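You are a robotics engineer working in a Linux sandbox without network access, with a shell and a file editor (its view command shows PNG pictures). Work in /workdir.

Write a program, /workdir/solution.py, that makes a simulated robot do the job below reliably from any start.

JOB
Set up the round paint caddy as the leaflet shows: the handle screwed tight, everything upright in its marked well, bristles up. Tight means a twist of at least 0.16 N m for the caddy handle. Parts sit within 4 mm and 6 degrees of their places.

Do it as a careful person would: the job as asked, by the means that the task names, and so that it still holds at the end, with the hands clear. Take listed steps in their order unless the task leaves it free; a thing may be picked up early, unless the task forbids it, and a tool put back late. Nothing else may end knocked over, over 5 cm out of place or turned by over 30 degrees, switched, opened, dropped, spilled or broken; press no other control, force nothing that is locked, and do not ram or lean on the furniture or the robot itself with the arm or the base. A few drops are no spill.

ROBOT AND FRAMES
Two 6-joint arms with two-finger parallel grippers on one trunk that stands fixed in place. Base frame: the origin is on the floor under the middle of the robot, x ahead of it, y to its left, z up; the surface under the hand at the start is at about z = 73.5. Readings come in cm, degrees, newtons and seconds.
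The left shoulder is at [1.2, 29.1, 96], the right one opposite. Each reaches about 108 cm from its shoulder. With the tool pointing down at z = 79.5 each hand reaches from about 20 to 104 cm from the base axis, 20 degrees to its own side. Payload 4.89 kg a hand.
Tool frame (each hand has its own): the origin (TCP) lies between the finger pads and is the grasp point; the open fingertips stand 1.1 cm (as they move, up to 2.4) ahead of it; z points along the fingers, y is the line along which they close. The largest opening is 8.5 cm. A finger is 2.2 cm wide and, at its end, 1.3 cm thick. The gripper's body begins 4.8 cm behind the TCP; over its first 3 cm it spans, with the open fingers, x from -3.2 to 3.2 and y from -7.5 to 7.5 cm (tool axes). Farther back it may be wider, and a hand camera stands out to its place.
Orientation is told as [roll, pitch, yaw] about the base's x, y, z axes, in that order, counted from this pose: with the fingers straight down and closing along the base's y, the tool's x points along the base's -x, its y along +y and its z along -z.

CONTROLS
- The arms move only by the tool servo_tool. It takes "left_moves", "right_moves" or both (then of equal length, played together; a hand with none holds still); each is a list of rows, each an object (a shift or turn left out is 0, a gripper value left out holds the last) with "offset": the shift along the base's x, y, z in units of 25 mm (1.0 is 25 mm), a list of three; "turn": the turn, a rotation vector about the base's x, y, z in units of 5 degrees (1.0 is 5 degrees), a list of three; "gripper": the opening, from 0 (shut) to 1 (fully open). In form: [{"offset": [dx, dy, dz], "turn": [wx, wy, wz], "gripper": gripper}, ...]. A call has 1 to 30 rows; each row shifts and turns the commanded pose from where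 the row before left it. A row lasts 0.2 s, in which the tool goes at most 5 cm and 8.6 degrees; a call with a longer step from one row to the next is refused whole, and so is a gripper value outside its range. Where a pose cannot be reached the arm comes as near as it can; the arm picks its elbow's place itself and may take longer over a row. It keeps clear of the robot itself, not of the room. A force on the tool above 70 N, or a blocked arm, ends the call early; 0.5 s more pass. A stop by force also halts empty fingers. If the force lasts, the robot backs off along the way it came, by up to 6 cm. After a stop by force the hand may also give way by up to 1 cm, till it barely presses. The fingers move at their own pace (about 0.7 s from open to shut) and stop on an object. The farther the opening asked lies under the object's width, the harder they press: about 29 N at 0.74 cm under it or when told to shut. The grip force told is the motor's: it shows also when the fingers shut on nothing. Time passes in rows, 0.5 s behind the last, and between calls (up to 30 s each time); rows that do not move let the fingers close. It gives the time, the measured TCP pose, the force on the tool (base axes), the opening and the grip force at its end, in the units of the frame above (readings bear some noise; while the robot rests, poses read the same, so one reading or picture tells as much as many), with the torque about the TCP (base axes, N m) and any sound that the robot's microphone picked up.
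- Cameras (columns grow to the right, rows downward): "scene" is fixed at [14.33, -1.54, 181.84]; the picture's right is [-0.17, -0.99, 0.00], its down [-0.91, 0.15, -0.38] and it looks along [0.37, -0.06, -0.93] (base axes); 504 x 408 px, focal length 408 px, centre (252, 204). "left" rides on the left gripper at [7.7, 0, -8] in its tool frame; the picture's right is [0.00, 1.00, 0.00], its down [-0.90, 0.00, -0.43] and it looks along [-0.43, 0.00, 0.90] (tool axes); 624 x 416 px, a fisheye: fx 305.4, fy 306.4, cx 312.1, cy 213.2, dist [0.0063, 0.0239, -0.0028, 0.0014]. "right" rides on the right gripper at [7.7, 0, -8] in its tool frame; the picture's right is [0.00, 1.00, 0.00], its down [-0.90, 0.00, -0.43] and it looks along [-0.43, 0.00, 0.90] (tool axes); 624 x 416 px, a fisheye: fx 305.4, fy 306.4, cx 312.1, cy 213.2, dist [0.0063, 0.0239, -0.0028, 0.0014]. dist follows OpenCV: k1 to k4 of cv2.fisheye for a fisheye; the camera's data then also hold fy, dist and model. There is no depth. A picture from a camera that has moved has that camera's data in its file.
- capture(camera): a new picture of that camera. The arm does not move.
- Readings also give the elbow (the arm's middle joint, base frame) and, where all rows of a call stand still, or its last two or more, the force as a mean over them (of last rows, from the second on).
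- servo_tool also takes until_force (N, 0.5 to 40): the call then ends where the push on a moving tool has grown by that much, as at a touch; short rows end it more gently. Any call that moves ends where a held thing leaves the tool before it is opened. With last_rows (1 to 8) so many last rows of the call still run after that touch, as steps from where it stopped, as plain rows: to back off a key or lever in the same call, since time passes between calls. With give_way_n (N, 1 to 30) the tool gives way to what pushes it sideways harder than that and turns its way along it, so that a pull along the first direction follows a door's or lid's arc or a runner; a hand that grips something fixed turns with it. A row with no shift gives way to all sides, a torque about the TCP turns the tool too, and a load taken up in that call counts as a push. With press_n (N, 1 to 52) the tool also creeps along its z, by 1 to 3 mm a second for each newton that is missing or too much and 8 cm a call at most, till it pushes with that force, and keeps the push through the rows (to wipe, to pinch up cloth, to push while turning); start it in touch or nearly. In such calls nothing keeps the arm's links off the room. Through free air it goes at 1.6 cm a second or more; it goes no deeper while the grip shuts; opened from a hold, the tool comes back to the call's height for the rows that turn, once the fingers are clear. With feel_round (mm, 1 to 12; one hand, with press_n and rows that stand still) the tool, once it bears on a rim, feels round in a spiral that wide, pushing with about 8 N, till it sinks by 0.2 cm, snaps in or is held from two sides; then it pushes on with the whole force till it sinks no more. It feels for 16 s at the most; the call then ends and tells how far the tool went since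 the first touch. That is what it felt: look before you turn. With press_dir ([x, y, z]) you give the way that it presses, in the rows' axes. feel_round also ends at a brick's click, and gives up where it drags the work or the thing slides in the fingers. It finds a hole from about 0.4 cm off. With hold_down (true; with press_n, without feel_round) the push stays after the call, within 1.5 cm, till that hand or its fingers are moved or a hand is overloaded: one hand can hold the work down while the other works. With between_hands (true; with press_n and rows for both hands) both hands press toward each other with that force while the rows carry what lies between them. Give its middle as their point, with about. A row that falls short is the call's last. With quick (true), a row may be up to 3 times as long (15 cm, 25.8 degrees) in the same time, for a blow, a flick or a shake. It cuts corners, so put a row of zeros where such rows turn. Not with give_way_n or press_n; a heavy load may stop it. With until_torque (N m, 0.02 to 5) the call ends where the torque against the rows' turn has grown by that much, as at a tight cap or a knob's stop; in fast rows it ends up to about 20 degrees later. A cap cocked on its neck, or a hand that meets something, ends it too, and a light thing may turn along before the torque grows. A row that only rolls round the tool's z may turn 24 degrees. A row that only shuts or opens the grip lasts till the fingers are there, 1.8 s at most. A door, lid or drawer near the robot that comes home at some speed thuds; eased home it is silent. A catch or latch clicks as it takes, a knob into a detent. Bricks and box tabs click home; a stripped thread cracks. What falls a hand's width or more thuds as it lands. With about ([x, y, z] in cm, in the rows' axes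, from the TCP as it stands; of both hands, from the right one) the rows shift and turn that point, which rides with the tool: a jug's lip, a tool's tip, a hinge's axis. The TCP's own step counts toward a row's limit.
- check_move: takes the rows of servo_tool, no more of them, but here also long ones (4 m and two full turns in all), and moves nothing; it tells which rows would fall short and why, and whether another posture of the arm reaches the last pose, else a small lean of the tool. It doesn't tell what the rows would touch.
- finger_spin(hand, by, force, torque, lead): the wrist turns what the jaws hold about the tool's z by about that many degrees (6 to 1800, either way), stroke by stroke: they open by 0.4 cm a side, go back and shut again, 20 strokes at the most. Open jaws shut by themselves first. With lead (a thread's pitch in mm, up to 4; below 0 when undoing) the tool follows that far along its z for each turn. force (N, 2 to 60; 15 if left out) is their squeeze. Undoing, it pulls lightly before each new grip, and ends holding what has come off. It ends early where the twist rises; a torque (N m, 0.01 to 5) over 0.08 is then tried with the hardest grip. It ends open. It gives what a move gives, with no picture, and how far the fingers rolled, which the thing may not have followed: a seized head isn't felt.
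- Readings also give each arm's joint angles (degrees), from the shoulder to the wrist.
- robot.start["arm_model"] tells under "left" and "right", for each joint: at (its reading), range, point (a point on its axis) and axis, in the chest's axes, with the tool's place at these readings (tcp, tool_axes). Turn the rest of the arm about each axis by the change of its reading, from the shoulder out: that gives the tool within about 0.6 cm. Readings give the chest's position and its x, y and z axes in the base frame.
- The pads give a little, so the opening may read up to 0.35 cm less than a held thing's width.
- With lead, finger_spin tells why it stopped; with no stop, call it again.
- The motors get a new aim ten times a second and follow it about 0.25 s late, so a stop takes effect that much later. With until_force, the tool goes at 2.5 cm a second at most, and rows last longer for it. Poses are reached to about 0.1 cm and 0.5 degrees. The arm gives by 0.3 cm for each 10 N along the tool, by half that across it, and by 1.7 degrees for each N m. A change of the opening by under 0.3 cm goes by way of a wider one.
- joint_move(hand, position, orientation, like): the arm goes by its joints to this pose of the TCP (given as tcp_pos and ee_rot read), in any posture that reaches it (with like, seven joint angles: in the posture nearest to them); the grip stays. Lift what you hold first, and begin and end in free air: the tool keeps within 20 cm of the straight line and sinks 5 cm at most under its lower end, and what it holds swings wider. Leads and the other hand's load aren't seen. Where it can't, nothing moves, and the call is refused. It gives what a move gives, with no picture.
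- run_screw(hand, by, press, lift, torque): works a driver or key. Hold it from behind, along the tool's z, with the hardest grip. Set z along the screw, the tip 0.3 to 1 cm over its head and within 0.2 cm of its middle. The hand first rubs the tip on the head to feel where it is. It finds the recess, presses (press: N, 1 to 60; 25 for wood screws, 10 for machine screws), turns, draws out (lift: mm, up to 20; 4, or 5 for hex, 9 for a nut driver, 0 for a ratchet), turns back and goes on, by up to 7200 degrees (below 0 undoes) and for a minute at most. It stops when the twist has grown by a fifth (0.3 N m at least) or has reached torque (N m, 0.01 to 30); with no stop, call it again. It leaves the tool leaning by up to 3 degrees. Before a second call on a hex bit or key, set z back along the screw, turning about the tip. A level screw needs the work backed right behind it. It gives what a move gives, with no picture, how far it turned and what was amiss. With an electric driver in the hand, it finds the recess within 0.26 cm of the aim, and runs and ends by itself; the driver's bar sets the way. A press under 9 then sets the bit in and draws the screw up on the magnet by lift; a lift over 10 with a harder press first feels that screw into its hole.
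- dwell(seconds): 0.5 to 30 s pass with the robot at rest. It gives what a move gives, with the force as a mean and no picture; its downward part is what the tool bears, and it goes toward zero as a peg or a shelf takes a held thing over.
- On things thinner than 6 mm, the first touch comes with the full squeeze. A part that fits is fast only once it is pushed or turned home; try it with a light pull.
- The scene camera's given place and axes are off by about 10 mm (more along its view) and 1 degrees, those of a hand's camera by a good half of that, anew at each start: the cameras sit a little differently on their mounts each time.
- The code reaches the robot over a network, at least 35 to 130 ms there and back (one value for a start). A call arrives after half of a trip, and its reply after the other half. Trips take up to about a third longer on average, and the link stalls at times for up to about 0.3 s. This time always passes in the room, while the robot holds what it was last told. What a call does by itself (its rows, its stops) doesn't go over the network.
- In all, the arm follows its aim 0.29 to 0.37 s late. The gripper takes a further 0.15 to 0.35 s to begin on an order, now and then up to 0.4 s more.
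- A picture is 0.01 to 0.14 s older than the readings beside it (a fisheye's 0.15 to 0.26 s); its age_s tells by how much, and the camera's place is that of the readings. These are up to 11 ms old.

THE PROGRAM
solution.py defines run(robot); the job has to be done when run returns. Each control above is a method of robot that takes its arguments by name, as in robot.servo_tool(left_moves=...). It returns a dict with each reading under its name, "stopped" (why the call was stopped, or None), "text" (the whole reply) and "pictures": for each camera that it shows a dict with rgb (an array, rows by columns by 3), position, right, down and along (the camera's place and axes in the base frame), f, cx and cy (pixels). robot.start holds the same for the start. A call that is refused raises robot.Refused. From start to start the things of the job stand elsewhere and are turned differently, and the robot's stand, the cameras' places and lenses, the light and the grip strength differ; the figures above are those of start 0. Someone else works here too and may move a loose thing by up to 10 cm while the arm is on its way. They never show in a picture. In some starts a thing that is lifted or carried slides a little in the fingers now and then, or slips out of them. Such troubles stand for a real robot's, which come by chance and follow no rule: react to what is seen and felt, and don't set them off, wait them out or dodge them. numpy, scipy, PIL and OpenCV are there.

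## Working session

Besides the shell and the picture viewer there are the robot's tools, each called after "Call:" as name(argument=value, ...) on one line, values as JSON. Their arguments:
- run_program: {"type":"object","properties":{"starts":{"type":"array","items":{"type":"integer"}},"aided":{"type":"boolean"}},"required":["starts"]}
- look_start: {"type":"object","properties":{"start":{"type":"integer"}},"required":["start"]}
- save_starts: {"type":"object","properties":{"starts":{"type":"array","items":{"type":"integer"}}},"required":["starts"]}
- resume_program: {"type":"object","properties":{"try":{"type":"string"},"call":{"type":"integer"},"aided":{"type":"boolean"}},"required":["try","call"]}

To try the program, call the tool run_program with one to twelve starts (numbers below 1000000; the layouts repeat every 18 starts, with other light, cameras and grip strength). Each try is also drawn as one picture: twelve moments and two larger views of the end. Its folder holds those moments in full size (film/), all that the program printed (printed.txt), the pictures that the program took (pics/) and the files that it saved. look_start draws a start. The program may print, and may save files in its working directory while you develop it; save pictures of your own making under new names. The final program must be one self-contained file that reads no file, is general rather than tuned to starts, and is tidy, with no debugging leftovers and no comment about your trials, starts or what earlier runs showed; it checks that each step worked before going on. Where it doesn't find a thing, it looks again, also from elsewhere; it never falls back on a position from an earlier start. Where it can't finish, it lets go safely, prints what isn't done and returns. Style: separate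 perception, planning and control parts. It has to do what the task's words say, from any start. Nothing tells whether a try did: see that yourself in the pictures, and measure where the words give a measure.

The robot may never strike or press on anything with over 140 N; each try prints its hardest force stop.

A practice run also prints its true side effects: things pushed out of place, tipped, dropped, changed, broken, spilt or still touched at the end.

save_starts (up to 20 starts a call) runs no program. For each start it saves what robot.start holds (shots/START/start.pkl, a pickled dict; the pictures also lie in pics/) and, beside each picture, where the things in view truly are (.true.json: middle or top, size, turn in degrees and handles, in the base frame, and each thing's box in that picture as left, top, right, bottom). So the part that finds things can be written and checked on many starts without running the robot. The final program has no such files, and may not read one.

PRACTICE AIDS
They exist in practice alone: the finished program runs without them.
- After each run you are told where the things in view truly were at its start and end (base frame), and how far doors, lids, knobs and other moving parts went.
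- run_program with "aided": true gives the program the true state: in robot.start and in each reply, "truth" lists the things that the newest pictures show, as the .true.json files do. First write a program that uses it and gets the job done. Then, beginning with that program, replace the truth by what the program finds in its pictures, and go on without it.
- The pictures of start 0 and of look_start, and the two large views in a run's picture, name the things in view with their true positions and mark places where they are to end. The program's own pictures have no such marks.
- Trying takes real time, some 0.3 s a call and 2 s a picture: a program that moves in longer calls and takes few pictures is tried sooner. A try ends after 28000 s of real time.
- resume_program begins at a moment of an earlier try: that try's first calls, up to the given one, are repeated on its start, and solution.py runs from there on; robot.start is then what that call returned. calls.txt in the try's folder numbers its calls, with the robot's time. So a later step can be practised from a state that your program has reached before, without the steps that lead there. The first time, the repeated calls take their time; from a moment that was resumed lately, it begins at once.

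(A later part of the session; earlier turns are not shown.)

```bash
cd /workdir && ls && cat build.sh && wc -l src/*.py && sed -n 295,330p src/p1c_parts.py
```

```text
__pycache__
ba.pkl
ba.py
build.sh
chaos.py
chk.py
corners.pkl
dbg.py
dev.py
e1.py
e2.py
e3.py
e4.py
e5.py
ed.py
exp1.py
exp2.py
exp3.py
exp4.py
exp5.py
lay.py
lib0.py
lie.py
mc.py
mkres.py
mont.py
o11.py
off.py
pics
runs
shots
solution.py
src
src_v013
src_v014
src_v022
start0
sv.sh
t.py
t2.py
t3.py
th.py
tp.py
v
vz.py
#!/bin/bash
cd /workdir; if [ "$1" = dev ]; then cat src/p*.py dev.py $2 > solution.py; else cat src/p*.py > solution.py; fi; python3 -m py_compile solution.py && wc -l solution.py
   334 src/p0_base.py
   240 src/p1a_views.py
    44 src/p1b_table.py
   317 src/p1c_parts.py
   322 src/p1d_scene.py
   157 src/p2a_arm.py
   305 src/p2b_plans.py
   115 src/p3a_robot.py
   342 src/p3b_skills.py
   163 src/p4_job.py
  2339 total
            pose, share = sloping, sloping_share
    return pose, share


def wrong_paint(views, part, pose, blockers):
    """How badly a bottle's body fits the paint that this part holds, from 0 to 1. Pearl is warmer than silver,
    and paler when set against the cap, which has the same light."""
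    if part.kind not in ("glitter", "metallic"):
        return 0.0
    golds, pearls = [], []
    for view in best_views(views, part, pose, 5):
        colours, heights = surface_colours(view, part, pose, blockers)
        body, cap = (np.log(colours[(heights > low) & (heights < high)] + 0.05) for low, high in ((2, 7), (8.2, 10)))
        grey = body[colour_match("silver", body) > 0.5]
        if len(body) >= 15:
            golds.append(colour_match("gold", body).mean())
        if len(grey) >= 15 and len(cap) >= 5:
            pearls.append(np.median(grey.mean(axis=1)) - np.median(cap[:, 0]) + 2.5 * np.median(grey[:, 0] - grey[:, 2]))
    gold = ramp(np.mean(golds), 0.05, 0.5) if golds else 0.5
    pearl = ramp(np.mean(pearls), -0.67, 0.33) if pearls else 0.5
    if part.kind == "glitter":
        pearl = 0.0
    return float(1.0 - {"gold": gold, "pearl": (1 - gold) * pearl, "silver": (1 - gold) * (1 - pearl)}[part.colour_at(3.0)])
```

```bash
cd /workdir && cat src/p0_base.py
```

```text
"""Sets up the round paint caddy as its leaflet shows.

Lengths are in cm, angles in degrees, forces in N; places are in the robot's base frame.
Parts of this file: geometry, dimensions, perception, planning, control, the job.
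"""
from dataclasses import dataclass
from functools import cached_property, lru_cache
from itertools import combinations, product

import cv2
import numpy as np
from scipy import ndimage
from scipy.optimize import least_squares, linear_sum_assignment
from scipy.spatial.transform import Rotation


# ======================================================================================
# Geometry
# ======================================================================================

X, Y, Z = np.eye(3)
FINGERS_DOWN = np.diag([-1.0, 1.0, -1.0])
HANDS = ("left", "right")
SIDE = {"left": 1.0, "right": -1.0}
OTHER = {"left": "right", "right": "left"}


class Trouble(Exception):
    """A step did not work."""


def length(v):
    return np.sqrt((v * v).sum(axis=-1))


def unit(v):
    return v / (length(v)[..., None] + 1e-12)


def cross(a, b):
    return a[..., [1, 2, 0]] * b[..., [2, 0, 1]] - a[..., [2, 0, 1]] * b[..., [1, 2, 0]]


def heading(angle):
    """The level unit vector(s) at an angle from the x axis."""
    a = np.radians(angle)
    return np.stack([np.cos(a), np.sin(a), np.zeros_like(a)], axis=-1)


def bearing(v):
    return float(np.degrees(np.arctan2(v[1], v[0])))


def wrapped(angle):
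    return (angle + 180.0) % 360.0 - 180.0


def angle_between(a, b):
    return float(np.degrees(np.arccos(np.clip(unit(a) @ unit(b), -1.0, 1.0))))


def turn(rotation_vector):
    return cv2.Rodrigues(np.radians(np.asarray(rotation_vector, float)))[0]


def turn_vector(matrix):
    return Rotation.from_matrix(matrix).as_rotvec(degrees=True)


def turn_onto(a, b):
    """The shortest rotation that takes direction a to direction b."""
    return turn(unit(cross(a, b)) * angle_between(a, b))


def axes_from(z, y):
    """Axes with this z, and a y as near to the given one as can be."""
    z = unit(z)
    x = unit(cross(y, z))
    return np.column_stack([x, cross(z, x), z])


def tool_axes(yaw, lean=0.0):
    """Fingers down; with a lean above 0 the wrist leans to the camera's side."""
    return turn(Z * yaw) @ turn(-Y * lean) @ FINGERS_DOWN


class Pose:
    """A place and axes. pose @ pose composes; pose @ points maps points out of the frame."""

    def __init__(self, place=(0.0, 0.0, 0.0), axes=None):
        self.place = np.array(place, float)
        self.axes = np.eye(3) if axes is None else np.array(axes, float)

    x = property(lambda self: self.axes[:, 0])
    y = property(lambda self: self.axes[:, 1])
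    z = property(lambda self: self.axes[:, 2])

    def __matmul__(self, other):
        if isinstance(other, Pose):
            return Pose(self @ other.place, self.axes @ other.axes)
        return np.asarray(other, float) @ self.axes.T + self.place

    def inverse(self):
        return Pose(-self.place @ self.axes, self.axes.T)

    def shifted(self, shift):
        return Pose(self.place + shift, self.axes)

    def at_height(self, z):
        return self.shifted(Z * (z - self.place[2]))

    def drawn_back(self, distance):
        return self.shifted(-distance * self.z)

    def spun(self, angle):
        return Pose(self.place, self.axes @ turn(Z * angle))


def same_pose(a, b, within=0.05):
    """Whether no point near two poses lies farther apart in them than about `within`."""
    return length(a.place - b.place) < within and np.abs(a.axes - b.axes).max() < within / 15.0


@dataclass
class Solid:
    """A box with these half sizes or, if round, a cylinder along the z of its pose."""
    pose: Pose
    half: tuple
    round: bool = False

    def distance(self, points):
        q = np.abs((points - self.pose.place) @ self.pose.axes)
        if self.round:
            q = np.stack([np.hypot(q[..., 0], q[..., 1]), q[..., 2]], axis=-1) - self.half[1:]
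        else:
            q = q - self.half
        return length(np.maximum(q, 0.0)) + np.minimum(q.max(axis=-1), 0.0)

    @cached_property
    def bounds(self):
        reach = np.abs(self.pose.axes) @ self.half
        return np.array([self.pose.place - reach, self.pose.place + reach])

    def surface(self, step):
        """Points on the surface, about a step apart."""
        ticks = [np.linspace(-h, h, int(np.ceil(2 * h / step)) + 1) for h in self.half]
        if self.round:
            ring = heading(np.linspace(0, 360, max(6, int(6.3 * self.half[0] / step)), endpoint=False)) * self.half[0]
            ends = [ring * share + Z * z for share in (0.0, 0.5) for z in (-self.half[2], self.half[2])]
            return self.pose @ np.unique(np.vstack([ring + Z * z for z in ticks[2]] + ends), axis=0)
        grid = np.stack(np.meshgrid(*ticks), axis=-1).reshape(-1, 3)
        return self.pose @ grid[np.isclose(np.abs(grid), self.half).any(axis=1)]

    def moved(self, pose):
        return Solid(pose @ self.pose, self.half, self.round)


def box(low, high):
    low, high = np.array(low, float), np.array(high, float)
    return Solid(Pose((low + high) / 2), tuple(np.abs(high - low) / 2))


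def rod(start, end, radius):
    start, end = np.array(start, float), np.array(end, float)
    along = end - start
    axes = axes_from(along, np.eye(3)[np.argmin(np.abs(along))])
    return Solid(Pose((start + end) / 2, axes), (radius, radius, length(along) / 2), True)


def gap(points, obstacles, enough=4.0):
    """The least distance between points and obstacles, counted up to `enough`."""
    bounds = np.reshape([solid.bounds for solid in obstacles], (-1, 2, 3))
    within = (bounds[:, 0] < points.max(axis=0) + enough) & (bounds[:, 1] > points.min(axis=0) - enough)
    least = enough
    for index in np.flatnonzero(within.all(axis=1)):
        low, high = bounds[index]
        near = ((points > low - max(least, 0.0)) & (points < high + max(least, 0.0))).all(axis=1)
        if near.any():
            least = min(least, obstacles[index].distance(points[near]).min())
    return float(least)


# ======================================================================================
# Dimensions of the kit, the workplace and the robot
# ======================================================================================

TABLE_Z = 73.5
CADDY_RADIUS, CADDY_HEIGHT, STUD_HEIGHT = 13.2, 4.4, 1.3
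CADDY_TOP = TABLE_Z + CADDY_HEIGHT
WELL_CIRCLE = 9.4
WELL_DEPTH = 3.2
SLOT_HALF = (0.44, 0.84)            # along the caddy's radius, and across it
REST_HEIGHT, RAILS = 1.2, (2.8, 11.9)      # the rails' places along the brushes on them


@dataclass(frozen=True)
class Part:
    """A part of the kit. Its frame has the origin in its foot and z up along it as it stands;
    a flat brush is wide along its y."""
    name: str
    kind: str
    well_angle: float               # where its well lies on the caddy; None for the stud
    well_radius: float              # None for a slot
    profile: tuple                  # (half width, z, colour of the band that ends there), from the foot up

    height = property(lambda self: self.profile[-1][1])
    radius = property(lambda self: max(ring[0] for ring in self.profile))
    flat = property(lambda self: self.kind.endswith("chip brush"))
    is_brush = property(lambda self: self.kind.endswith("brush"))

    def half_width(self, z):
        return np.interp(z, [ring[1] for ring in self.profile], [ring[0] for ring in self.profile])

    def half_depth(self, z):
        return np.minimum(self.half_width(z), BRUSH_HALF_THICK) if self.flat else self.half_width(z)

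    def colour_at(self, z):
        return next(colour for _, top, colour in self.profile if top >= min(z, self.height))

    @lru_cache(maxsize=None)
    def solids(self):
        bands = [(max(a[0], b[0]), a[1], b[1]) for a, b in zip(self.profile, self.profile[1:]) if b[1] > a[1]]
        merged = bands[:1]
        for r, low, high in bands[1:]:
            if abs(r - merged[-1][0]) < 0.3 or merged[-1][2] - merged[-1][1] < 0.4:
                merged[-1] = (max(r, merged[-1][0]), merged[-1][1], high)
            else:
                merged.append((r, low, high))
        if self.flat:
            return [box((-BRUSH_HALF_THICK, -r, low), (BRUSH_HALF_THICK, r, high)) for r, low, high in merged]
        return [rod(Z * low, Z * high, r) for r, low, high in merged]


@lru_cache(maxsize=None)
def surface_of(part):
    return np.vstack([solid.surface(0.7) for solid in part.solids()])


def bands(colour, *rings):
    return tuple((half_width, z, colour) for half_width, z in rings)


def metallic(colour):
    return (bands(colour, (1.55, 0.0), (1.68, 0.2), (1.68, 7.2), (1.35, 7.8))
            + bands("orange", (1.36, 10.1), (1.28, 10.2)))


def glitter(colour):
    return (bands(colour, (1.55, 0.0), (1.68, 0.2), (1.68, 7.4), (1.36, 8.0))
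            + bands("green", (1.36, 10.1), (1.3, 10.2), (0.45, 10.21), (0.22, 11.6)))


def chip_brush(half_width):
    return (bands("wood", (0.7, 0.0), (0.8, 0.2), (0.8, 7.4), (half_width, 9.9), (half_width, 10.9))
            + bands("steel", (half_width, 13.3)) + bands("wood", (half_width, 16.8)))


BRUSH_HALF_THICK = 0.42
HANDLE = Part("caddy handle", "handle", None, None,
              bands("brass", (1.62, 0.0), (1.66, 0.5), (0.8, 1.8), (0.73, 8.0), (1.76, 9.2), (1.76, 10.5), (1.2, 11.2)))
VESSELS = (
    Part("mixing beaker", "beaker", 42.0, 2.55, bands("blue", (2.3, 0.0), (2.42, 0.25), (2.47, 5.3), (2.35, 5.6))),
    Part("flake pot", "pot", 5.0, 2.28, bands("silver", (2.05, 0.0), (2.18, 0.3), (2.18, 2.5))
         + bands("pearl", (2.2, 4.5), (2.06, 5.2)) + bands("black", (2.06, 6.5), (1.98, 6.6))),
    Part("base coat jar", "jar", 172.0, 2.88, bands("pearl", (2.62, 0.0), (2.82, 0.35), (2.82, 5.2), (2.68, 6.0))
         + bands("clay", (2.68, 7.3), (2.6, 7.4))),
    Part("gold glitter", "glitter", 239.0, 1.81, glitter("gold")),
    Part("silver glitter", "glitter", 208.0, 1.81, glitter("silver")),
    Part("pearl metallic", "metallic", 332.0, 1.81, metallic("pearl")),
    Part("gold metallic", "metallic", 301.0, 1.81, metallic("gold")),
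    Part("silver metallic", "metallic", 270.0, 1.81, metallic("silver")),
)
BRUSHES = (
    Part("wide brush", "wide chip brush", 133.0, None, chip_brush(2.55)),
    Part("narrow brush", "narrow chip brush", 99.0, None, chip_brush(1.3)),
    Part("fine brush", "round brush", 74.0, 0.45, bands("amber", (0.28, 0.0), (0.4, 1.5), (0.4, 12.7))
         + bands("steel", (0.3, 15.0)) + bands("brown", (0.25, 15.8), (0.05, 16.8))),
)
PARTS = (HANDLE,) + VESSELS + BRUSHES    # in the order of the leaflet's steps
TALLEST_VESSEL = max(part.height for part in VESSELS)


def seat_of(part):
    """The pose in which a part sits, in the caddy's frame (origin in the middle of its top)."""
    if part is HANDLE:
        return Pose()
    return Pose(heading(part.well_angle) * WELL_CIRCLE - Z * WELL_DEPTH, turn(Z * part.well_angle))


def furniture(corner, clutter=True):
    """The surroundings, given the table's front left corner. Among the clutter, a part may come to lie."""
    lean = turn(Y * 30.0)
    leaflet = Solid(Pose(np.array([23.1, -23.6, 0.0]) + lean @ (1.0, 0.0, 15.5), lean), (1.0, 22.5, 15.5))
    return [solid.moved(corner) for solid in (
        box((0.0, 0.0, -4.0), (46.0, -200.0, 0.0)),                 # table
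        box((45.5, 30.0, 0.0), (60.0, -200.0, 120.0)),              # wall
        box((38.8, -43.0, 11.6), (50.0, -200.0, 14.5)),             # window sill
        leaflet,
        box((28.1, -104.6, 0.0), (30.1, -120.2, 12.0)),             # framed picture
        box((25.4, -108.2, 0.0), (32.8, -116.6, 3.2)),              # its holder
        box((23.0, -124.0, 0.0), (46.0, -175.0, 27.0)),             # easel leaflet
        box((5.0, -109.0, 0.0), (24.0, -135.0, 2.0)),               # the clutter: parts of an easel
    )[:None if clutter else -1]]


FULL_OPENING = 8.5
CAMERA_IN_TOOL = Pose((7.7, 0.0, -8.0), axes_from(np.array([-0.43, 0.0, 0.9]), np.array([-0.9, 0.0, -0.43])))
BASE_AXIS = np.array([6.0, 42.0, 96.0])     # of the left arm, at the shoulder's height
UPPER_ARM, FOREARM, WRIST_OFFSET, WRIST_LINK, TOOL_LENGTH = 42.5, 39.2, 13.4, 10.0, 24.2


def fingertip_reach(opening):
    """How far the fingertips stand ahead of the TCP; they advance as the hand shuts."""
    return 1.1 + 0.94 * (np.sqrt(5.715 ** 2 - (opening / 2 - 0.5) ** 2) - 4.31)


def finger_solids(opening):
    tip, inner = fingertip_reach(opening), opening / 2
    return [solid for s in (-1, 1) for solid in (
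        box((-1.1, s * inner, tip - 3.8), (1.1, s * (inner + 1.3), tip)),
        box((-1.4, s * inner, tip - 6.0), (1.4, s * (inner + 2.0), tip - 3.0)),
        box((-1.95, s * 0.9, -6.5), (1.95, s * (inner + 1.0), tip - 4.6)),
        box((-1.4, s * inner, -6.5), (1.4, s * (inner + 3.2), tip - 4.4)))]


def hand_solids(opening):
    """The gripper with its camera, in the tool's frame."""
    knuckles = max(6.4, opening / 2 + 3.3)
    return finger_solids(opening) + [
        box((-3.2, -3.7, -7.8), (3.2, 3.7, -4.8)),
        box((-1.6, -knuckles, -9.6), (1.6, knuckles, -4.8)),
        rod(-7.8 * Z, -TOOL_LENGTH * Z, 4.2),
        box((3.0, -1.2, -13.5), (8.0, 1.2, -9.5)),
        box((-2.3, -2.3, -3.6), (2.3, 2.3, 0.2)).moved(CAMERA_IN_TOOL)]
```

```bash
cd /workdir && cat src/p4_job.py src/p3a_robot.py
```

```text
# ======================================================================================
# The job
# ======================================================================================

OVERVIEWS = (((-4, 27, 36), 0, 84), ((-24, 20, 32), 0, 58), ((-22, 42, 34), 0, 62))
CLOSE_UPS = (((-11, 0, 20), 0, 60), ((-8, -10, 24), 60, 58), ((-8, 10, 24), -60, 58))
MOST_LEAN = 2.0                     # of a brush in its well; with 3, its middle would be 4 mm from its place


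def survey_poses(hand, caddy, sights):
    """Tool poses for sights that are given for the left camera: its place from the caddy, its yaw and its dip."""
    mirror = np.array([1.0, SIDE[hand], 1.0])
    for offset, yaw, dip in sights:
        tool = camera_pose(caddy.place + offset * mirror, yaw * SIDE[hand], dip)
        inward = unit((BASE_AXIS * mirror - tool.place) * (1.0, 1.0, 0.0)) * np.sign(posture(hand, tool).stretch - 50.0)
        nearer = (tool.shifted(inward * distance) for distance in np.arange(0.0, 20.0, 2.0))
        yield from [tool for tool in nearer if strain(hand, tool) < np.inf][:1]


def first_look(body):
    """Finds the caddy and the table from above the things. Gives the scene and the pictures."""
    for arm in body.arms.values():
        arm.move(arm.aim.at_height(max(arm.aim.place[2], 107.0)), parked(arm.hand), opening=FULL_OPENING)
    arm, views = body.arms["left"], []
    for place in ((52, 8, 114), (52, -14, 114), (46, 26, 116), (58, -2, 120)):
        arm.move(camera_pose(place, 0, 68))
        views.append(arm.look())
        caddy, match = spot_caddy(views[-1:], (42, -35), (98, 35))
        if match > 0.5:
            for tool in survey_poses("left", caddy, OVERVIEWS):
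                arm.move(tool)
                views.append(arm.look())
            corner, contrast = find_corner(views, caddy)
            if contrast > 0.08:
                return Scene(corner, caddy), views
    raise Trouble("the caddy and the table's edges cannot be made out")


def survey(body):
    """Looks at the table with both hands, calibrates their cameras on the caddy and finds the parts."""
    scene, views = first_look(body)
    worker = Worker(body, scene)
    for count, (hand, sights) in enumerate((("left", CLOSE_UPS), ("right", OVERVIEWS[::-1] + CLOSE_UPS)), 1):
        arm = worker.arms[hand]
        worker.park(worker.other(arm))
        for tool in survey_poses(hand, scene.caddy, sights):
            if worker.way(arm, tool, FULL_OPENING):
                worker.travel(arm, tool)
                views.append(arm.look())
        scene.caddy, share = fit_caddy(views, scene.caddy, calibrate=HANDS[:count], reaches=(20, 14, 8, 5, 3, 2))
    if share < 0.6:
        raise Trouble("the caddy does not look the same in all pictures")
    scene.corner = find_corner([view for view in views if view.hand == "left"], scene.caddy)[0]
    views = [worker.balance(view) for view in views]
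    find_missing(scene, views)
    recheck(scene, views)
    scene.note_rest()
    return worker


def seek(worker, part):
    """Looks for a missing part around where it was last, then over the whole table. Gives whether it was found."""
    scene = worker.scene
    places = [scene.corner @ (16.0, y, 3.0) for y in (-60.0, -88.0, -32.0, -108.0, -12.0)]
    last = scene.middle(part) if part in scene.loose else worker.lost_at.get(part)
    if last is not None:
        near = np.r_[last[:2], TABLE_Z + 3.0]
        places = [near] + sorted(places, key=lambda place: length(place - near))
    for place, distance in [(place, 30.0) for place in places] + [(place, 24.0) for place in places[:2]]:
        views = worker.look_around(place, 4, distance)
        if part is not HANDLE and sits_well(scene, views, part):
            scene.note_seated(part)
        else:
            recheck(scene, views)
            find_missing(scene, views, part.kind, place)
        if part not in scene.missing:
            return True
    return False


def transfer(worker, part):
    """Takes a part, and seats it or sets it down where it can be taken better."""
    plan = plan_transfer(worker.scene, part)
    if not plan:
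        worker.scene.doubt(part)
        raise Trouble(f"no hand can take the {part.name} where it is")
    pick, resting = plan
    worker.pick(pick)
    arm = worker.arms[pick.hand]
    if resting:
        worker.set_down(arm, resting)
    elif part is HANDLE:
        worker.screw_in(arm)
    else:
        worker.seat(worker.pass_over(arm) if part.is_brush else arm)


def empty_hands(worker):
    for arm in worker.arms.values():
        if arm.hold:
            worker.put_away(arm)


def install(worker, part):
    """Brings one part to its place, whatever happens to it on the way. What has gone missing is sought first,
    since it may stand in the hand's way."""
    scene, not_found = worker.scene, set()
    for _ in range(24):
        if part in scene.seated or part in not_found:
            break
        try:
            empty_hands(worker)
            lost = [other for other in PARTS if other in scene.missing - not_found]
            if not lost:
                transfer(worker, part)
            elif not seek(worker, lost[0]):
                not_found.add(lost[0])
        except Trouble as trouble:
            print(f"Trying again: {trouble}.")
    if part not in scene.seated:
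        raise Trouble(f"the {part.name} {'cannot be found' if part in not_found else 'cannot be put in its place'}")


def inspect(worker):
    """Looks the caddy over from several sides. Parts that do not sit in their wells are doubted, and brushes that
    lean are straightened. Gives whether all was well."""
    scene = worker.scene
    views = worker.look_around(scene.caddy.place + 3.0 * Z, 5, 32.0)
    poses = {part: seat_fit(scene, views, part) for part in PARTS[1:]}
    for part, pose in poses.items():
        if not in_seat(scene, part, pose):
            scene.doubt(part)
    leaning = [part for part in BRUSHES if part in scene.seated and angle_between(poses[part].z, Z) > MOST_LEAN]
    for part in leaning:
        try:
            worker.straighten(part, poses[part])
        except Trouble as trouble:
            print(f"Straightening: {trouble}.")
    return not leaning and not scene.missing


def run(robot):
    body, worker = Body(robot), None
    try:
        worker = survey(body)
        for _ in range(5):
            for part in PARTS:
                install(worker, part)
            if inspect(worker):
                break
    except Trouble as trouble:
        print(f"Giving up: {trouble}.")
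    if worker:
        try:
            empty_hands(worker)
            for arm in body.arms.values():
                worker.park(arm)
        except Trouble as trouble:
            print(f"The hands could not be parked: {trouble}.")
    undone = [part.name for part in PARTS if not worker or part not in worker.scene.seated]
    print(f"Not done: {', '.join(undone)}." if undone else "The caddy is set up.")


# ======================================================================================
# Control: moves and readings
# ======================================================================================

ROW_SHIFT, ROW_TURN, MOST_ROWS = 2.5, 5.0, 30


class Arm:
    """One arm. It keeps count of the commanded pose, from which the robot counts each row."""

    def __init__(self, body, hand):
        self.body, self.hand = body, hand
        self.mount = np.zeros(6)
        self.aim = self.tool
        self.hold = None            # on the part that it carries
        self.imprint = None         # how its own camera saw that part when the hold was last known

    def reading(self, name):
        return np.array(self.body.state[f"{self.hand}_{name}"], float)

    @property
    def tool(self):
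        angles = Rotation.from_euler("xyz", self.reading("ee_rot"), degrees=True)
        return Pose(self.reading("tcp_pos"), angles.as_matrix() @ FINGERS_DOWN)

    @property
    def opening(self):
        return float(self.reading("opening"))

    def carried(self):
        """The part in the fingers, as solids in the room."""
        return [solid.moved(self.tool @ self.hold.held) for solid in self.hold.part.solids()] if self.hold else []

    def play(self, rows, **options):
        """Plays rows. Gives the reason if the robot stopped early."""
        stopped = None
        while rows and not stopped:
            stopped = self.body.call("servo_tool", **{f"{self.hand}_moves": rows[:MOST_ROWS]}, **options)
            rows = rows[MOST_ROWS:]
        if not stopped and length(self.tool.place - self.aim.place) > 1.2:
            stopped = "the arm fell short"
        if stopped or not same_pose(self.tool, self.aim, 0.25):
            self.aim = self.tool
        return stopped

    def rows_to(self, goal, stride):
        """Rows for a straight way that begins and ends gently; `stride` is the longest row."""
        way = [self.aim] + sweep(self.hand, self.aim, goal)
        turned = sum(length(turn_vector(b.axes @ a.axes.T)) for a, b in zip(way, way[1:]))
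        count = max(length(goal.place - self.aim.place) / stride, turned / min(7.5, 3.0 * stride))
        speeds = np.ones(1) if count < 0.5 else np.r_[0.4, np.ones(int(np.ceil(count - 0.8))), 0.4]
        rows = []
        for pose in sweep(self.hand, self.aim, goal, np.cumsum(speeds) / speeds.sum()):
            rows.append({"offset": ((pose.place - self.aim.place) / ROW_SHIFT).tolist(),
                         "turn": (turn_vector(pose.axes @ self.aim.axes.T) / ROW_TURN).tolist()})
            self.aim = pose
        return rows

    def move(self, *goals, stride=4.0, opening=None, **options):
        """Goes through the goals, pausing at each corner. Gives the reason if the robot stopped early."""
        rows = [row for goal in goals for row in self.rows_to(goal, stride) + [{}]][:-1]
        if opening is not None:
            rows[0]["gripper"] = opening / FULL_OPENING
        return self.play(rows, **options)

    def settle(self, goal, point=(0.0, 0.0, 0.0)):
        """Moves to a goal in free air and corrects until a point that rides with the tool is in its place."""
        for _ in range(4):
            if length(self.tool @ point - goal @ point) < 0.07 and angle_between(self.tool.x, goal.x) < 0.8:
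                self.aim = goal
                return
            self.aim = self.tool
            self.move(goal, stride=1.5)

    def grip(self, opening):
        self.play([{"gripper": float(np.clip(opening / FULL_OPENING, 0.0, 1.0))}])

    def screw(self, angle, torque):
        """Screws what is between the fingers in or, with an angle below 0, out, until the twist rises to the torque.
        Gives whether it did, and how far the fingers rolled."""
        rolled = 0.0
        for _ in range(6):
            by = float(np.copysign(min(abs(angle) - rolled, 1800.0), angle))
            self.body.call("finger_spin", hand=self.hand, by=by, force=20.0, torque=torque, lead=float(np.sign(angle)))
            self.aim, rolled = self.tool, rolled + abs(self.body.state["fingers rolled"])
            tight = "rose to the torque" in self.body.state["text"]
            if tight or rolled > abs(angle) - 30.0:
                break
        return tight, rolled

    def look(self):
        self.body.call("dwell", seconds=0.5)
        picture = self.body.robot.capture(camera=self.hand)["pictures"][self.hand]
        other = self.body.arms[OTHER[self.hand]]
        other_hand = [solid.moved(other.tool) for solid in hand_solids(other.opening)]
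        return View(picture, self.hand, self.tool, self.opening, self.mount, other_hand)


class Body:
    """The robot with its latest readings."""

    def __init__(self, robot):
        self.robot, self.state = robot, robot.start
        self.arms = {hand: Arm(self, hand) for hand in HANDS}

    def call(self, control, **arguments):
        try:
            self.state = getattr(self.robot, control)(**arguments)
        except self.robot.Refused as refusal:
            for arm in self.arms.values():
                arm.aim = arm.tool
            raise Trouble(f"{control} was refused: {refusal}") from refusal
        return self.state["stopped"]
```

```bash
cd /workdir && cat src/p3b_skills.py
```

```text
# ======================================================================================
# Control: skills
# ======================================================================================

SCREWING_TORQUE = 0.22              # N m; tight is 0.16
THREAD_TURN = 1450.0                # from where the handle's thread takes until it is home
NUDGES = [np.zeros(3)] + [heading(angle) * size for size, angles in (
    (0.0, [0]), (0.17, [0, 180, 90, 270]), (0.3, [45, 225, 135, 315])) for angle in angles]


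class Worker:
    """Moves the arms among the things of a scene, and keeps the scene up to date."""

    def __init__(self, body, scene):
        self.arms, self.scene = body.arms, scene
        self.table_colours = {}
        self.lost_at = {}           # part: the place at which it was lost

    def other(self, arm):
        return self.arms[OTHER[arm.hand]]

    # ---- looking

    def balance(self, view):
        scene = self.scene
        blockers = scene.blockers() + view.other_hand + self.arms[view.hand].carried()
        colour = table_colour(view, table_points(scene.corner, scene.caddy, 1.5), blockers)
        if colour is not None:
            self.table_colours[view.hand] = colour
        if view.hand in self.table_colours:
            view.balance(self.table_colours[view.hand])
        return view

    def look(self, arm):
        return self.balance(arm.look())

    def look_around(self, target, count, distance=30.0):
        """Pictures of a place from several sides, taken with the free hand that is nearer to it."""
        views = []
        for hand in sorted(HANDS, key=lambda hand: -SIDE[hand] * target[1]):
            arm = self.arms[hand]
            if not arm.hold and len(views) < count:
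                self.park(self.other(arm))
                sights = [(yaw, dip) for dip in (62, 80, 45) for yaw in (0, 50, -50, 95, -95)]
                for tool in vantages(hand, target, sights, distance, self.obstacles(arm)):
                    if len(views) < count and self.way(arm, tool, FULL_OPENING):
                        self.travel(arm, tool, FULL_OPENING)
                        views.append(self.look(arm))
        return views

    # ---- moving

    def obstacles(self, arm):
        other = self.other(arm)
        return (self.scene.things() + self.scene.supports() + arm_solids(other.hand, other.tool, other.opening)
                + other.carried())

    def way(self, arm, goal, opening):
        """The corners of a clear way to the goal, or None."""
        avoid = [] if arm.hold and not self.scene.missing else [self.scene.headroom()]
        terms = (opening, self.obstacles(arm), avoid, arm.hold.load if arm.hold else None)
        way = route(arm.hand, arm.aim, goal, *terms)
        for stop in (Pose((52.0, SIDE[arm.hand] * 25.0, 110.0), FINGERS_DOWN), parked(arm.hand)):
            if not way:
                legs = route(arm.hand, arm.aim, stop, *terms), route(arm.hand, stop, goal, *terms)
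                way = legs[0] + legs[1] if all(legs) else None
        return way

    def travel(self, arm, goal, opening=None):
        way = self.way(arm, goal, arm.opening if opening is None else opening)
        if not way:
            raise Trouble(f"the {arm.hand} hand has no clear way")
        corners = [b for a, b in zip([arm.aim] + way, way) if not same_pose(a, b)]
        self.go(arm, *(corners or [goal]), stride=2.5 if arm.hold else 4.0, opening=opening)

    def go(self, arm, *goals, **options):
        stopped = arm.move(*goals, **options)
        self.check_load(arm)
        if stopped:
            raise Trouble(f"the {arm.hand} hand was stopped: {stopped}")

    def park(self, arm):
        if not arm.hold and not same_pose(arm.aim, parked(arm.hand), 1.0):
            self.travel(arm, parked(arm.hand))

    # ---- holding

    def check_load(self, arm):
        if arm.hold and arm.opening < 0.3:
            part, pose = arm.hold.part, arm.tool @ arm.hold.held
            arm.hold = None
            self.lose(part, pose @ (Z * part.height / 2))
            raise Trouble(f"the {part.name} slipped out of the fingers")

    def lose(self, part, place):
        self.scene.forget(part)
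        self.scene.missing.add(part)
        self.lost_at[part] = place

    def close_on(self, arm, hold):
        """Comes in along the fingers and shuts them on a part. It backs out if they meet anything else."""
        standoff, near = hold.tool.drawn_back(STANDOFF), hold.tool.drawn_back(0.8)
        arm.settle(standoff)
        if not arm.move(near, stride=0.5, until_force=4.0) or length(arm.tool.place - near.place) < 0.3:
            arm.settle(near)
            arm.move(hold.tool, stride=0.2, until_force=4.0)
        if length(arm.tool.place - hold.tool.place) < 0.35:
            arm.grip(0.0)
            if max(0.3, hold.width - 0.6) < arm.opening < hold.width + 0.4:
                arm.hold = Hold(arm.hand, hold.part, hold.pose, arm.tool)
                return
            arm.grip(hold.opening)
        arm.move(standoff, stride=1.5)
        raise Trouble(f"the fingers did not get hold of the {hold.part.name}")

    def release(self, arm, hold):
        """Lets go of a part and backs away from it."""
        arm.grip(hold.opening)
        arm.hold = None
        self.go(arm, arm.aim.drawn_back(STANDOFF), stride=1.5)

    def imprint(self, arm, view):
        return Imprint(view, arm.hold.load, self.scene.blockers() + view.other_hand)

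    def has_slid(self, arm, view):
        return arm.imprint.differs(self.imprint(arm, view))

    def measure_load(self, arm, side_view):
        """Finds anew how a part sits in the fingers, from the hand's own picture and one from the side."""
        hold, view = arm.hold, self.look(arm)
        held, share = locate_held([view, side_view], hold.part, view.tool, hold.held, self.scene.blockers())
        if share < 0.35:
            raise Trouble(f"the {hold.part.name} cannot be made out in the fingers")
        arm.hold = Hold(arm.hand, hold.part, view.tool @ held, view.tool)
        arm.imprint = self.imprint(arm, view)

    def follow_slide(self, arm, view):
        """Finds anew how the load sits in the fingers after it has slid."""
        part, pose = arm.hold.part, view.tool @ arm.hold.held
        sunk = sinkage(view, part, pose, self.scene.blockers())
        if sunk is None or sunk < 0.15:
            return self.show_load(arm)
        arm.hold = Hold(arm.hand, part, pose.shifted(-sunk * Z), view.tool)
        arm.imprint = self.imprint(arm, view)

    def show_load(self, arm):
        """Lets the other hand look at the load from the side."""
        other = self.other(arm)
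        shown, watching = plan_showing(self.scene, arm.hold)
        self.travel(arm, shown)
        self.travel(other, watching, FULL_OPENING)
        self.measure_load(arm, self.look(other))
        self.park(other)

    # ---- the steps of a transfer

    def pick(self, plan):
        arm, part, scene = self.arms[plan.hand], plan.part, self.scene
        self.park(self.other(arm))
        self.travel(arm, plan.tool.drawn_back(STANDOFF), plan.opening)
        missed = set(scene.missing)
        recheck(scene, [self.look(arm)], part)
        for gone in scene.missing - missed:
            if length(scene.loose[gone].place - plan.pose.place) < 25.0:
                raise Trouble(f"the {gone.name} is no longer where it was")
        pose = scene.loose[part]
        hold = Hold(arm.hand, part, pose, pose @ plan.pose.inverse() @ plan.tool)
        if not best_hold(scene, [hold]):
            raise Trouble(f"there is no room for the fingers at the {part.name}")
        try:
            self.close_on(arm, hold)
        except Trouble:
            scene.doubt(part)
            scene.failed_picks.append(hold.tool)
            raise
        scene.forget(part)
        arm.imprint = self.imprint(arm, self.look(arm))
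        self.go(arm, lifted(scene, hold), stride=0.6)

    def meet(self, giver):
        """Brings the free hand up to a brush in the other. Gives the hold with which it is to take it."""
        taker, part = self.other(giver), giver.hold.part
        for _ in range(3):
            meeting = plan_meeting(self.scene, giver.hold)
            if not meeting:
                break
            give, take = meeting
            self.travel(giver, give.tool)
            self.travel(taker, take.tool.drawn_back(STANDOFF), take.opening)
            self.measure_load(giver, self.look(taker))
            if same_pose(giver.hold.held, give.held, 2.2):
                pose = giver.tool @ giver.hold.held
                return Hold(taker.hand, part, pose, pose @ give.pose.inverse() @ take.tool)
            self.park(taker)
        raise Trouble(f"the {part.name} cannot be passed to the other hand")

    def pass_over(self, giver):
        """Passes a brush to the other hand. Gives that arm."""
        taker = self.other(giver)
        self.close_on(taker, self.meet(giver))
        giver.grip(4.5)
        giver.hold = None
        self.go(giver, giver.aim.drawn_back(STANDOFF + 1.5), stride=1.5)
        self.check_load(taker)
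        self.measure_load(taker, self.look(giver))
        self.park(giver)
        return taker

    def set_down(self, arm, pose):
        part = arm.hold.part
        for _ in range(4):
            place = setting_down(self.scene, arm.hold, pose)
            if not place:
                raise Trouble(f"the {part.name} cannot be set down there")
            self.travel(arm, place.tool.shifted(Z * HOVER))
            view = self.look(arm)
            if part.is_brush or not self.has_slid(arm, view):
                break
            self.follow_slide(arm, view)
        arm.move(place.tool.shifted(-0.2 * Z), stride=0.15, until_force=3.0)
        self.check_load(arm)
        self.scene.note(part, pose)
        self.release(arm, place)
        recheck(self.scene, [self.look(arm)], part)

    def hover_over_seat(self, arm):
        """Brings the load over its seat, and makes sure of where both are. Gives the hold at the seat."""
        scene = self.scene
        for _ in range(8):
            place = seating(scene, arm.hold)
            if not place:
                break
            self.travel(arm, lifted(scene, place))
            view = self.look(arm)
            before = scene.caddy
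            if not track_caddy(scene, view, arm.carried()):
                self.find_caddy()
            elif self.has_slid(arm, view):
                self.follow_slide(arm, view)
            else:
                return arm.hold.at(scene.caddy @ before.inverse() @ place.pose)
        raise Trouble(f"the {arm.hold.part.name} cannot be brought over its place")

    def find_caddy(self):
        if not relocate_caddy(self.scene, self.look_around(self.scene.caddy.place, 3, 36.0)):
            raise Trouble("the caddy cannot be found again")
        for arm in self.arms.values():
            self.park(arm)

    def lower(self, arm, seat, depth):
        """Lowers the load gently through the last `depth` to the tool pose `seat`. Gives how far above it it ends."""
        arm.settle(seat.shifted(Z * (depth + 0.5)), arm.hold.held.place)
        rows = arm.rows_to(seat.shifted(Z * (depth - 0.6)), 0.1) + arm.rows_to(seat, 0.25 if depth > 2.0 else 0.1)
        stopped, left = arm.play(rows, until_force=3.0), depth
        while stopped and 0.25 < (arm.tool.place - seat.place)[2] < left - 0.35:
            left = (arm.tool.place - seat.place)[2]
            stopped = arm.move(arm.aim.at_height(seat.place[2]), stride=0.15, until_force=4.0)
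        self.check_load(arm)
        return (arm.tool.place - seat.place)[2]

    def insert(self, arm):
        """Lowers the load into its well or onto the stud. Where it bears on the rim or gives way in the fingers,
        it is lifted and tried anew."""
        part = arm.hold.part
        depth = STUD_HEIGHT if part is HANDLE else WELL_DEPTH
        for attempt, nudge in enumerate(NUDGES):
            enough = 0.85 if part is HANDLE else 2.4 if attempt else 1.2
            if attempt == 2:
                self.show_load(arm)
            place = self.hover_over_seat(arm)
            above = self.lower(arm, place.tool.shifted(nudge @ place.pose.axes.T), depth)
            if above < enough and not self.has_slid(arm, self.look(arm)):
                return place
            self.go(arm, lifted(self.scene, place), stride=1.0)
        raise Trouble(f"the {part.name} does not go into its place")

    def screw_in(self, arm):
        """Screws the handle tight. If it binds before it can be home, it is unscrewed and taken off."""
        hold, place = arm.hold, self.insert(arm)
        arm.hold = None
        tight, rolled = arm.screw(3.0 * THREAD_TURN, SCREWING_TORQUE)
        if tight and rolled < THREAD_TURN / 3.0:
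            arm.screw(-rolled - 360.0, 2.0 * SCREWING_TORQUE)
            arm.grip(0.0)
            arm.hold = hold
            self.go(arm, arm.aim.shifted(Z * (STUD_HEIGHT + HOVER)), stride=0.4, until_force=8.0)
            raise Trouble("the handle binds on its thread")
        self.scene.note_seated(HANDLE)
        self.go(arm, Pose(arm.aim.place, place.tool.axes).drawn_back(STANDOFF), stride=2.0)
        if not tight:
            self.lose(HANDLE, self.scene.caddy.place)
            raise Trouble("the handle does not get tight")

    def seat(self, arm):
        """Puts the load in its well, lets go, and looks whether it sits there."""
        part, place = arm.hold.part, self.insert(arm)
        self.scene.note_seated(part)
        self.release(arm, place)
        if not sits_well(self.scene, [self.look(arm)], part):
            self.scene.doubt(part)

    def straighten(self, part, pose):
        """Takes a brush that leans in its well by the head, and lets it go upright."""
        holds = [hold for hand in HANDS for hold in taking_holds(self.scene, part, hand)]
        if holds:
            place = min(holds, key=lambda hold: hold.cost)
            arm = self.arms[place.hand]
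            leaning = place.at(Pose(pose.place, turn_onto(Z, pose.z) @ place.pose.axes).at_height(place.pose.place[2]))
            self.park(self.other(arm))
            self.travel(arm, leaning.tool.drawn_back(STANDOFF), leaning.opening)
            self.close_on(arm, leaning)
            arm.move(place.tool.shifted(0.05 * Z), stride=0.1, until_force=8.0)
            self.release(arm, place)

    def put_away(self, arm):
        """Leaves the load on bare table."""
        self.park(self.other(arm))
        for pose in resting_poses(self.scene, arm.hold.part):
            if arm.hold and setting_down(self.scene, arm.hold, pose):
                try:
                    self.set_down(arm, pose)
                except Trouble as trouble:
                    print(f"Setting down: {trouble}.")
        if arm.hold:
            self.let_down(arm)

    def let_down(self, arm):
        """Lowers a load that cannot be set down properly onto bare table, turned as it is, and lets go at the touch."""
        hold, turned = arm.hold, Pose(axes=arm.aim.axes)
        middle = turned @ hold.held @ (Z * hold.part.height / 2)
        lowest = (turned @ np.vstack([hold.load, hand_points(round(hold.opening, 1))]))[:, 2].min()
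        for pose in resting_poses(self.scene, hold.part):
            spot = pose @ (Z * hold.part.height / 2)
            above = turned.shifted(spot - middle).at_height(TABLE_Z + HOVER - lowest)
            if self.way(arm, above, hold.opening):
                self.travel(arm, above)
                arm.move(above.shifted(-Z * (HOVER + 0.2)), stride=0.15, until_force=3.0)
                self.lose(hold.part, spot)
                return self.release(arm, hold)
        raise Trouble(f"there is no safe place to leave the {hold.part.name}")
```

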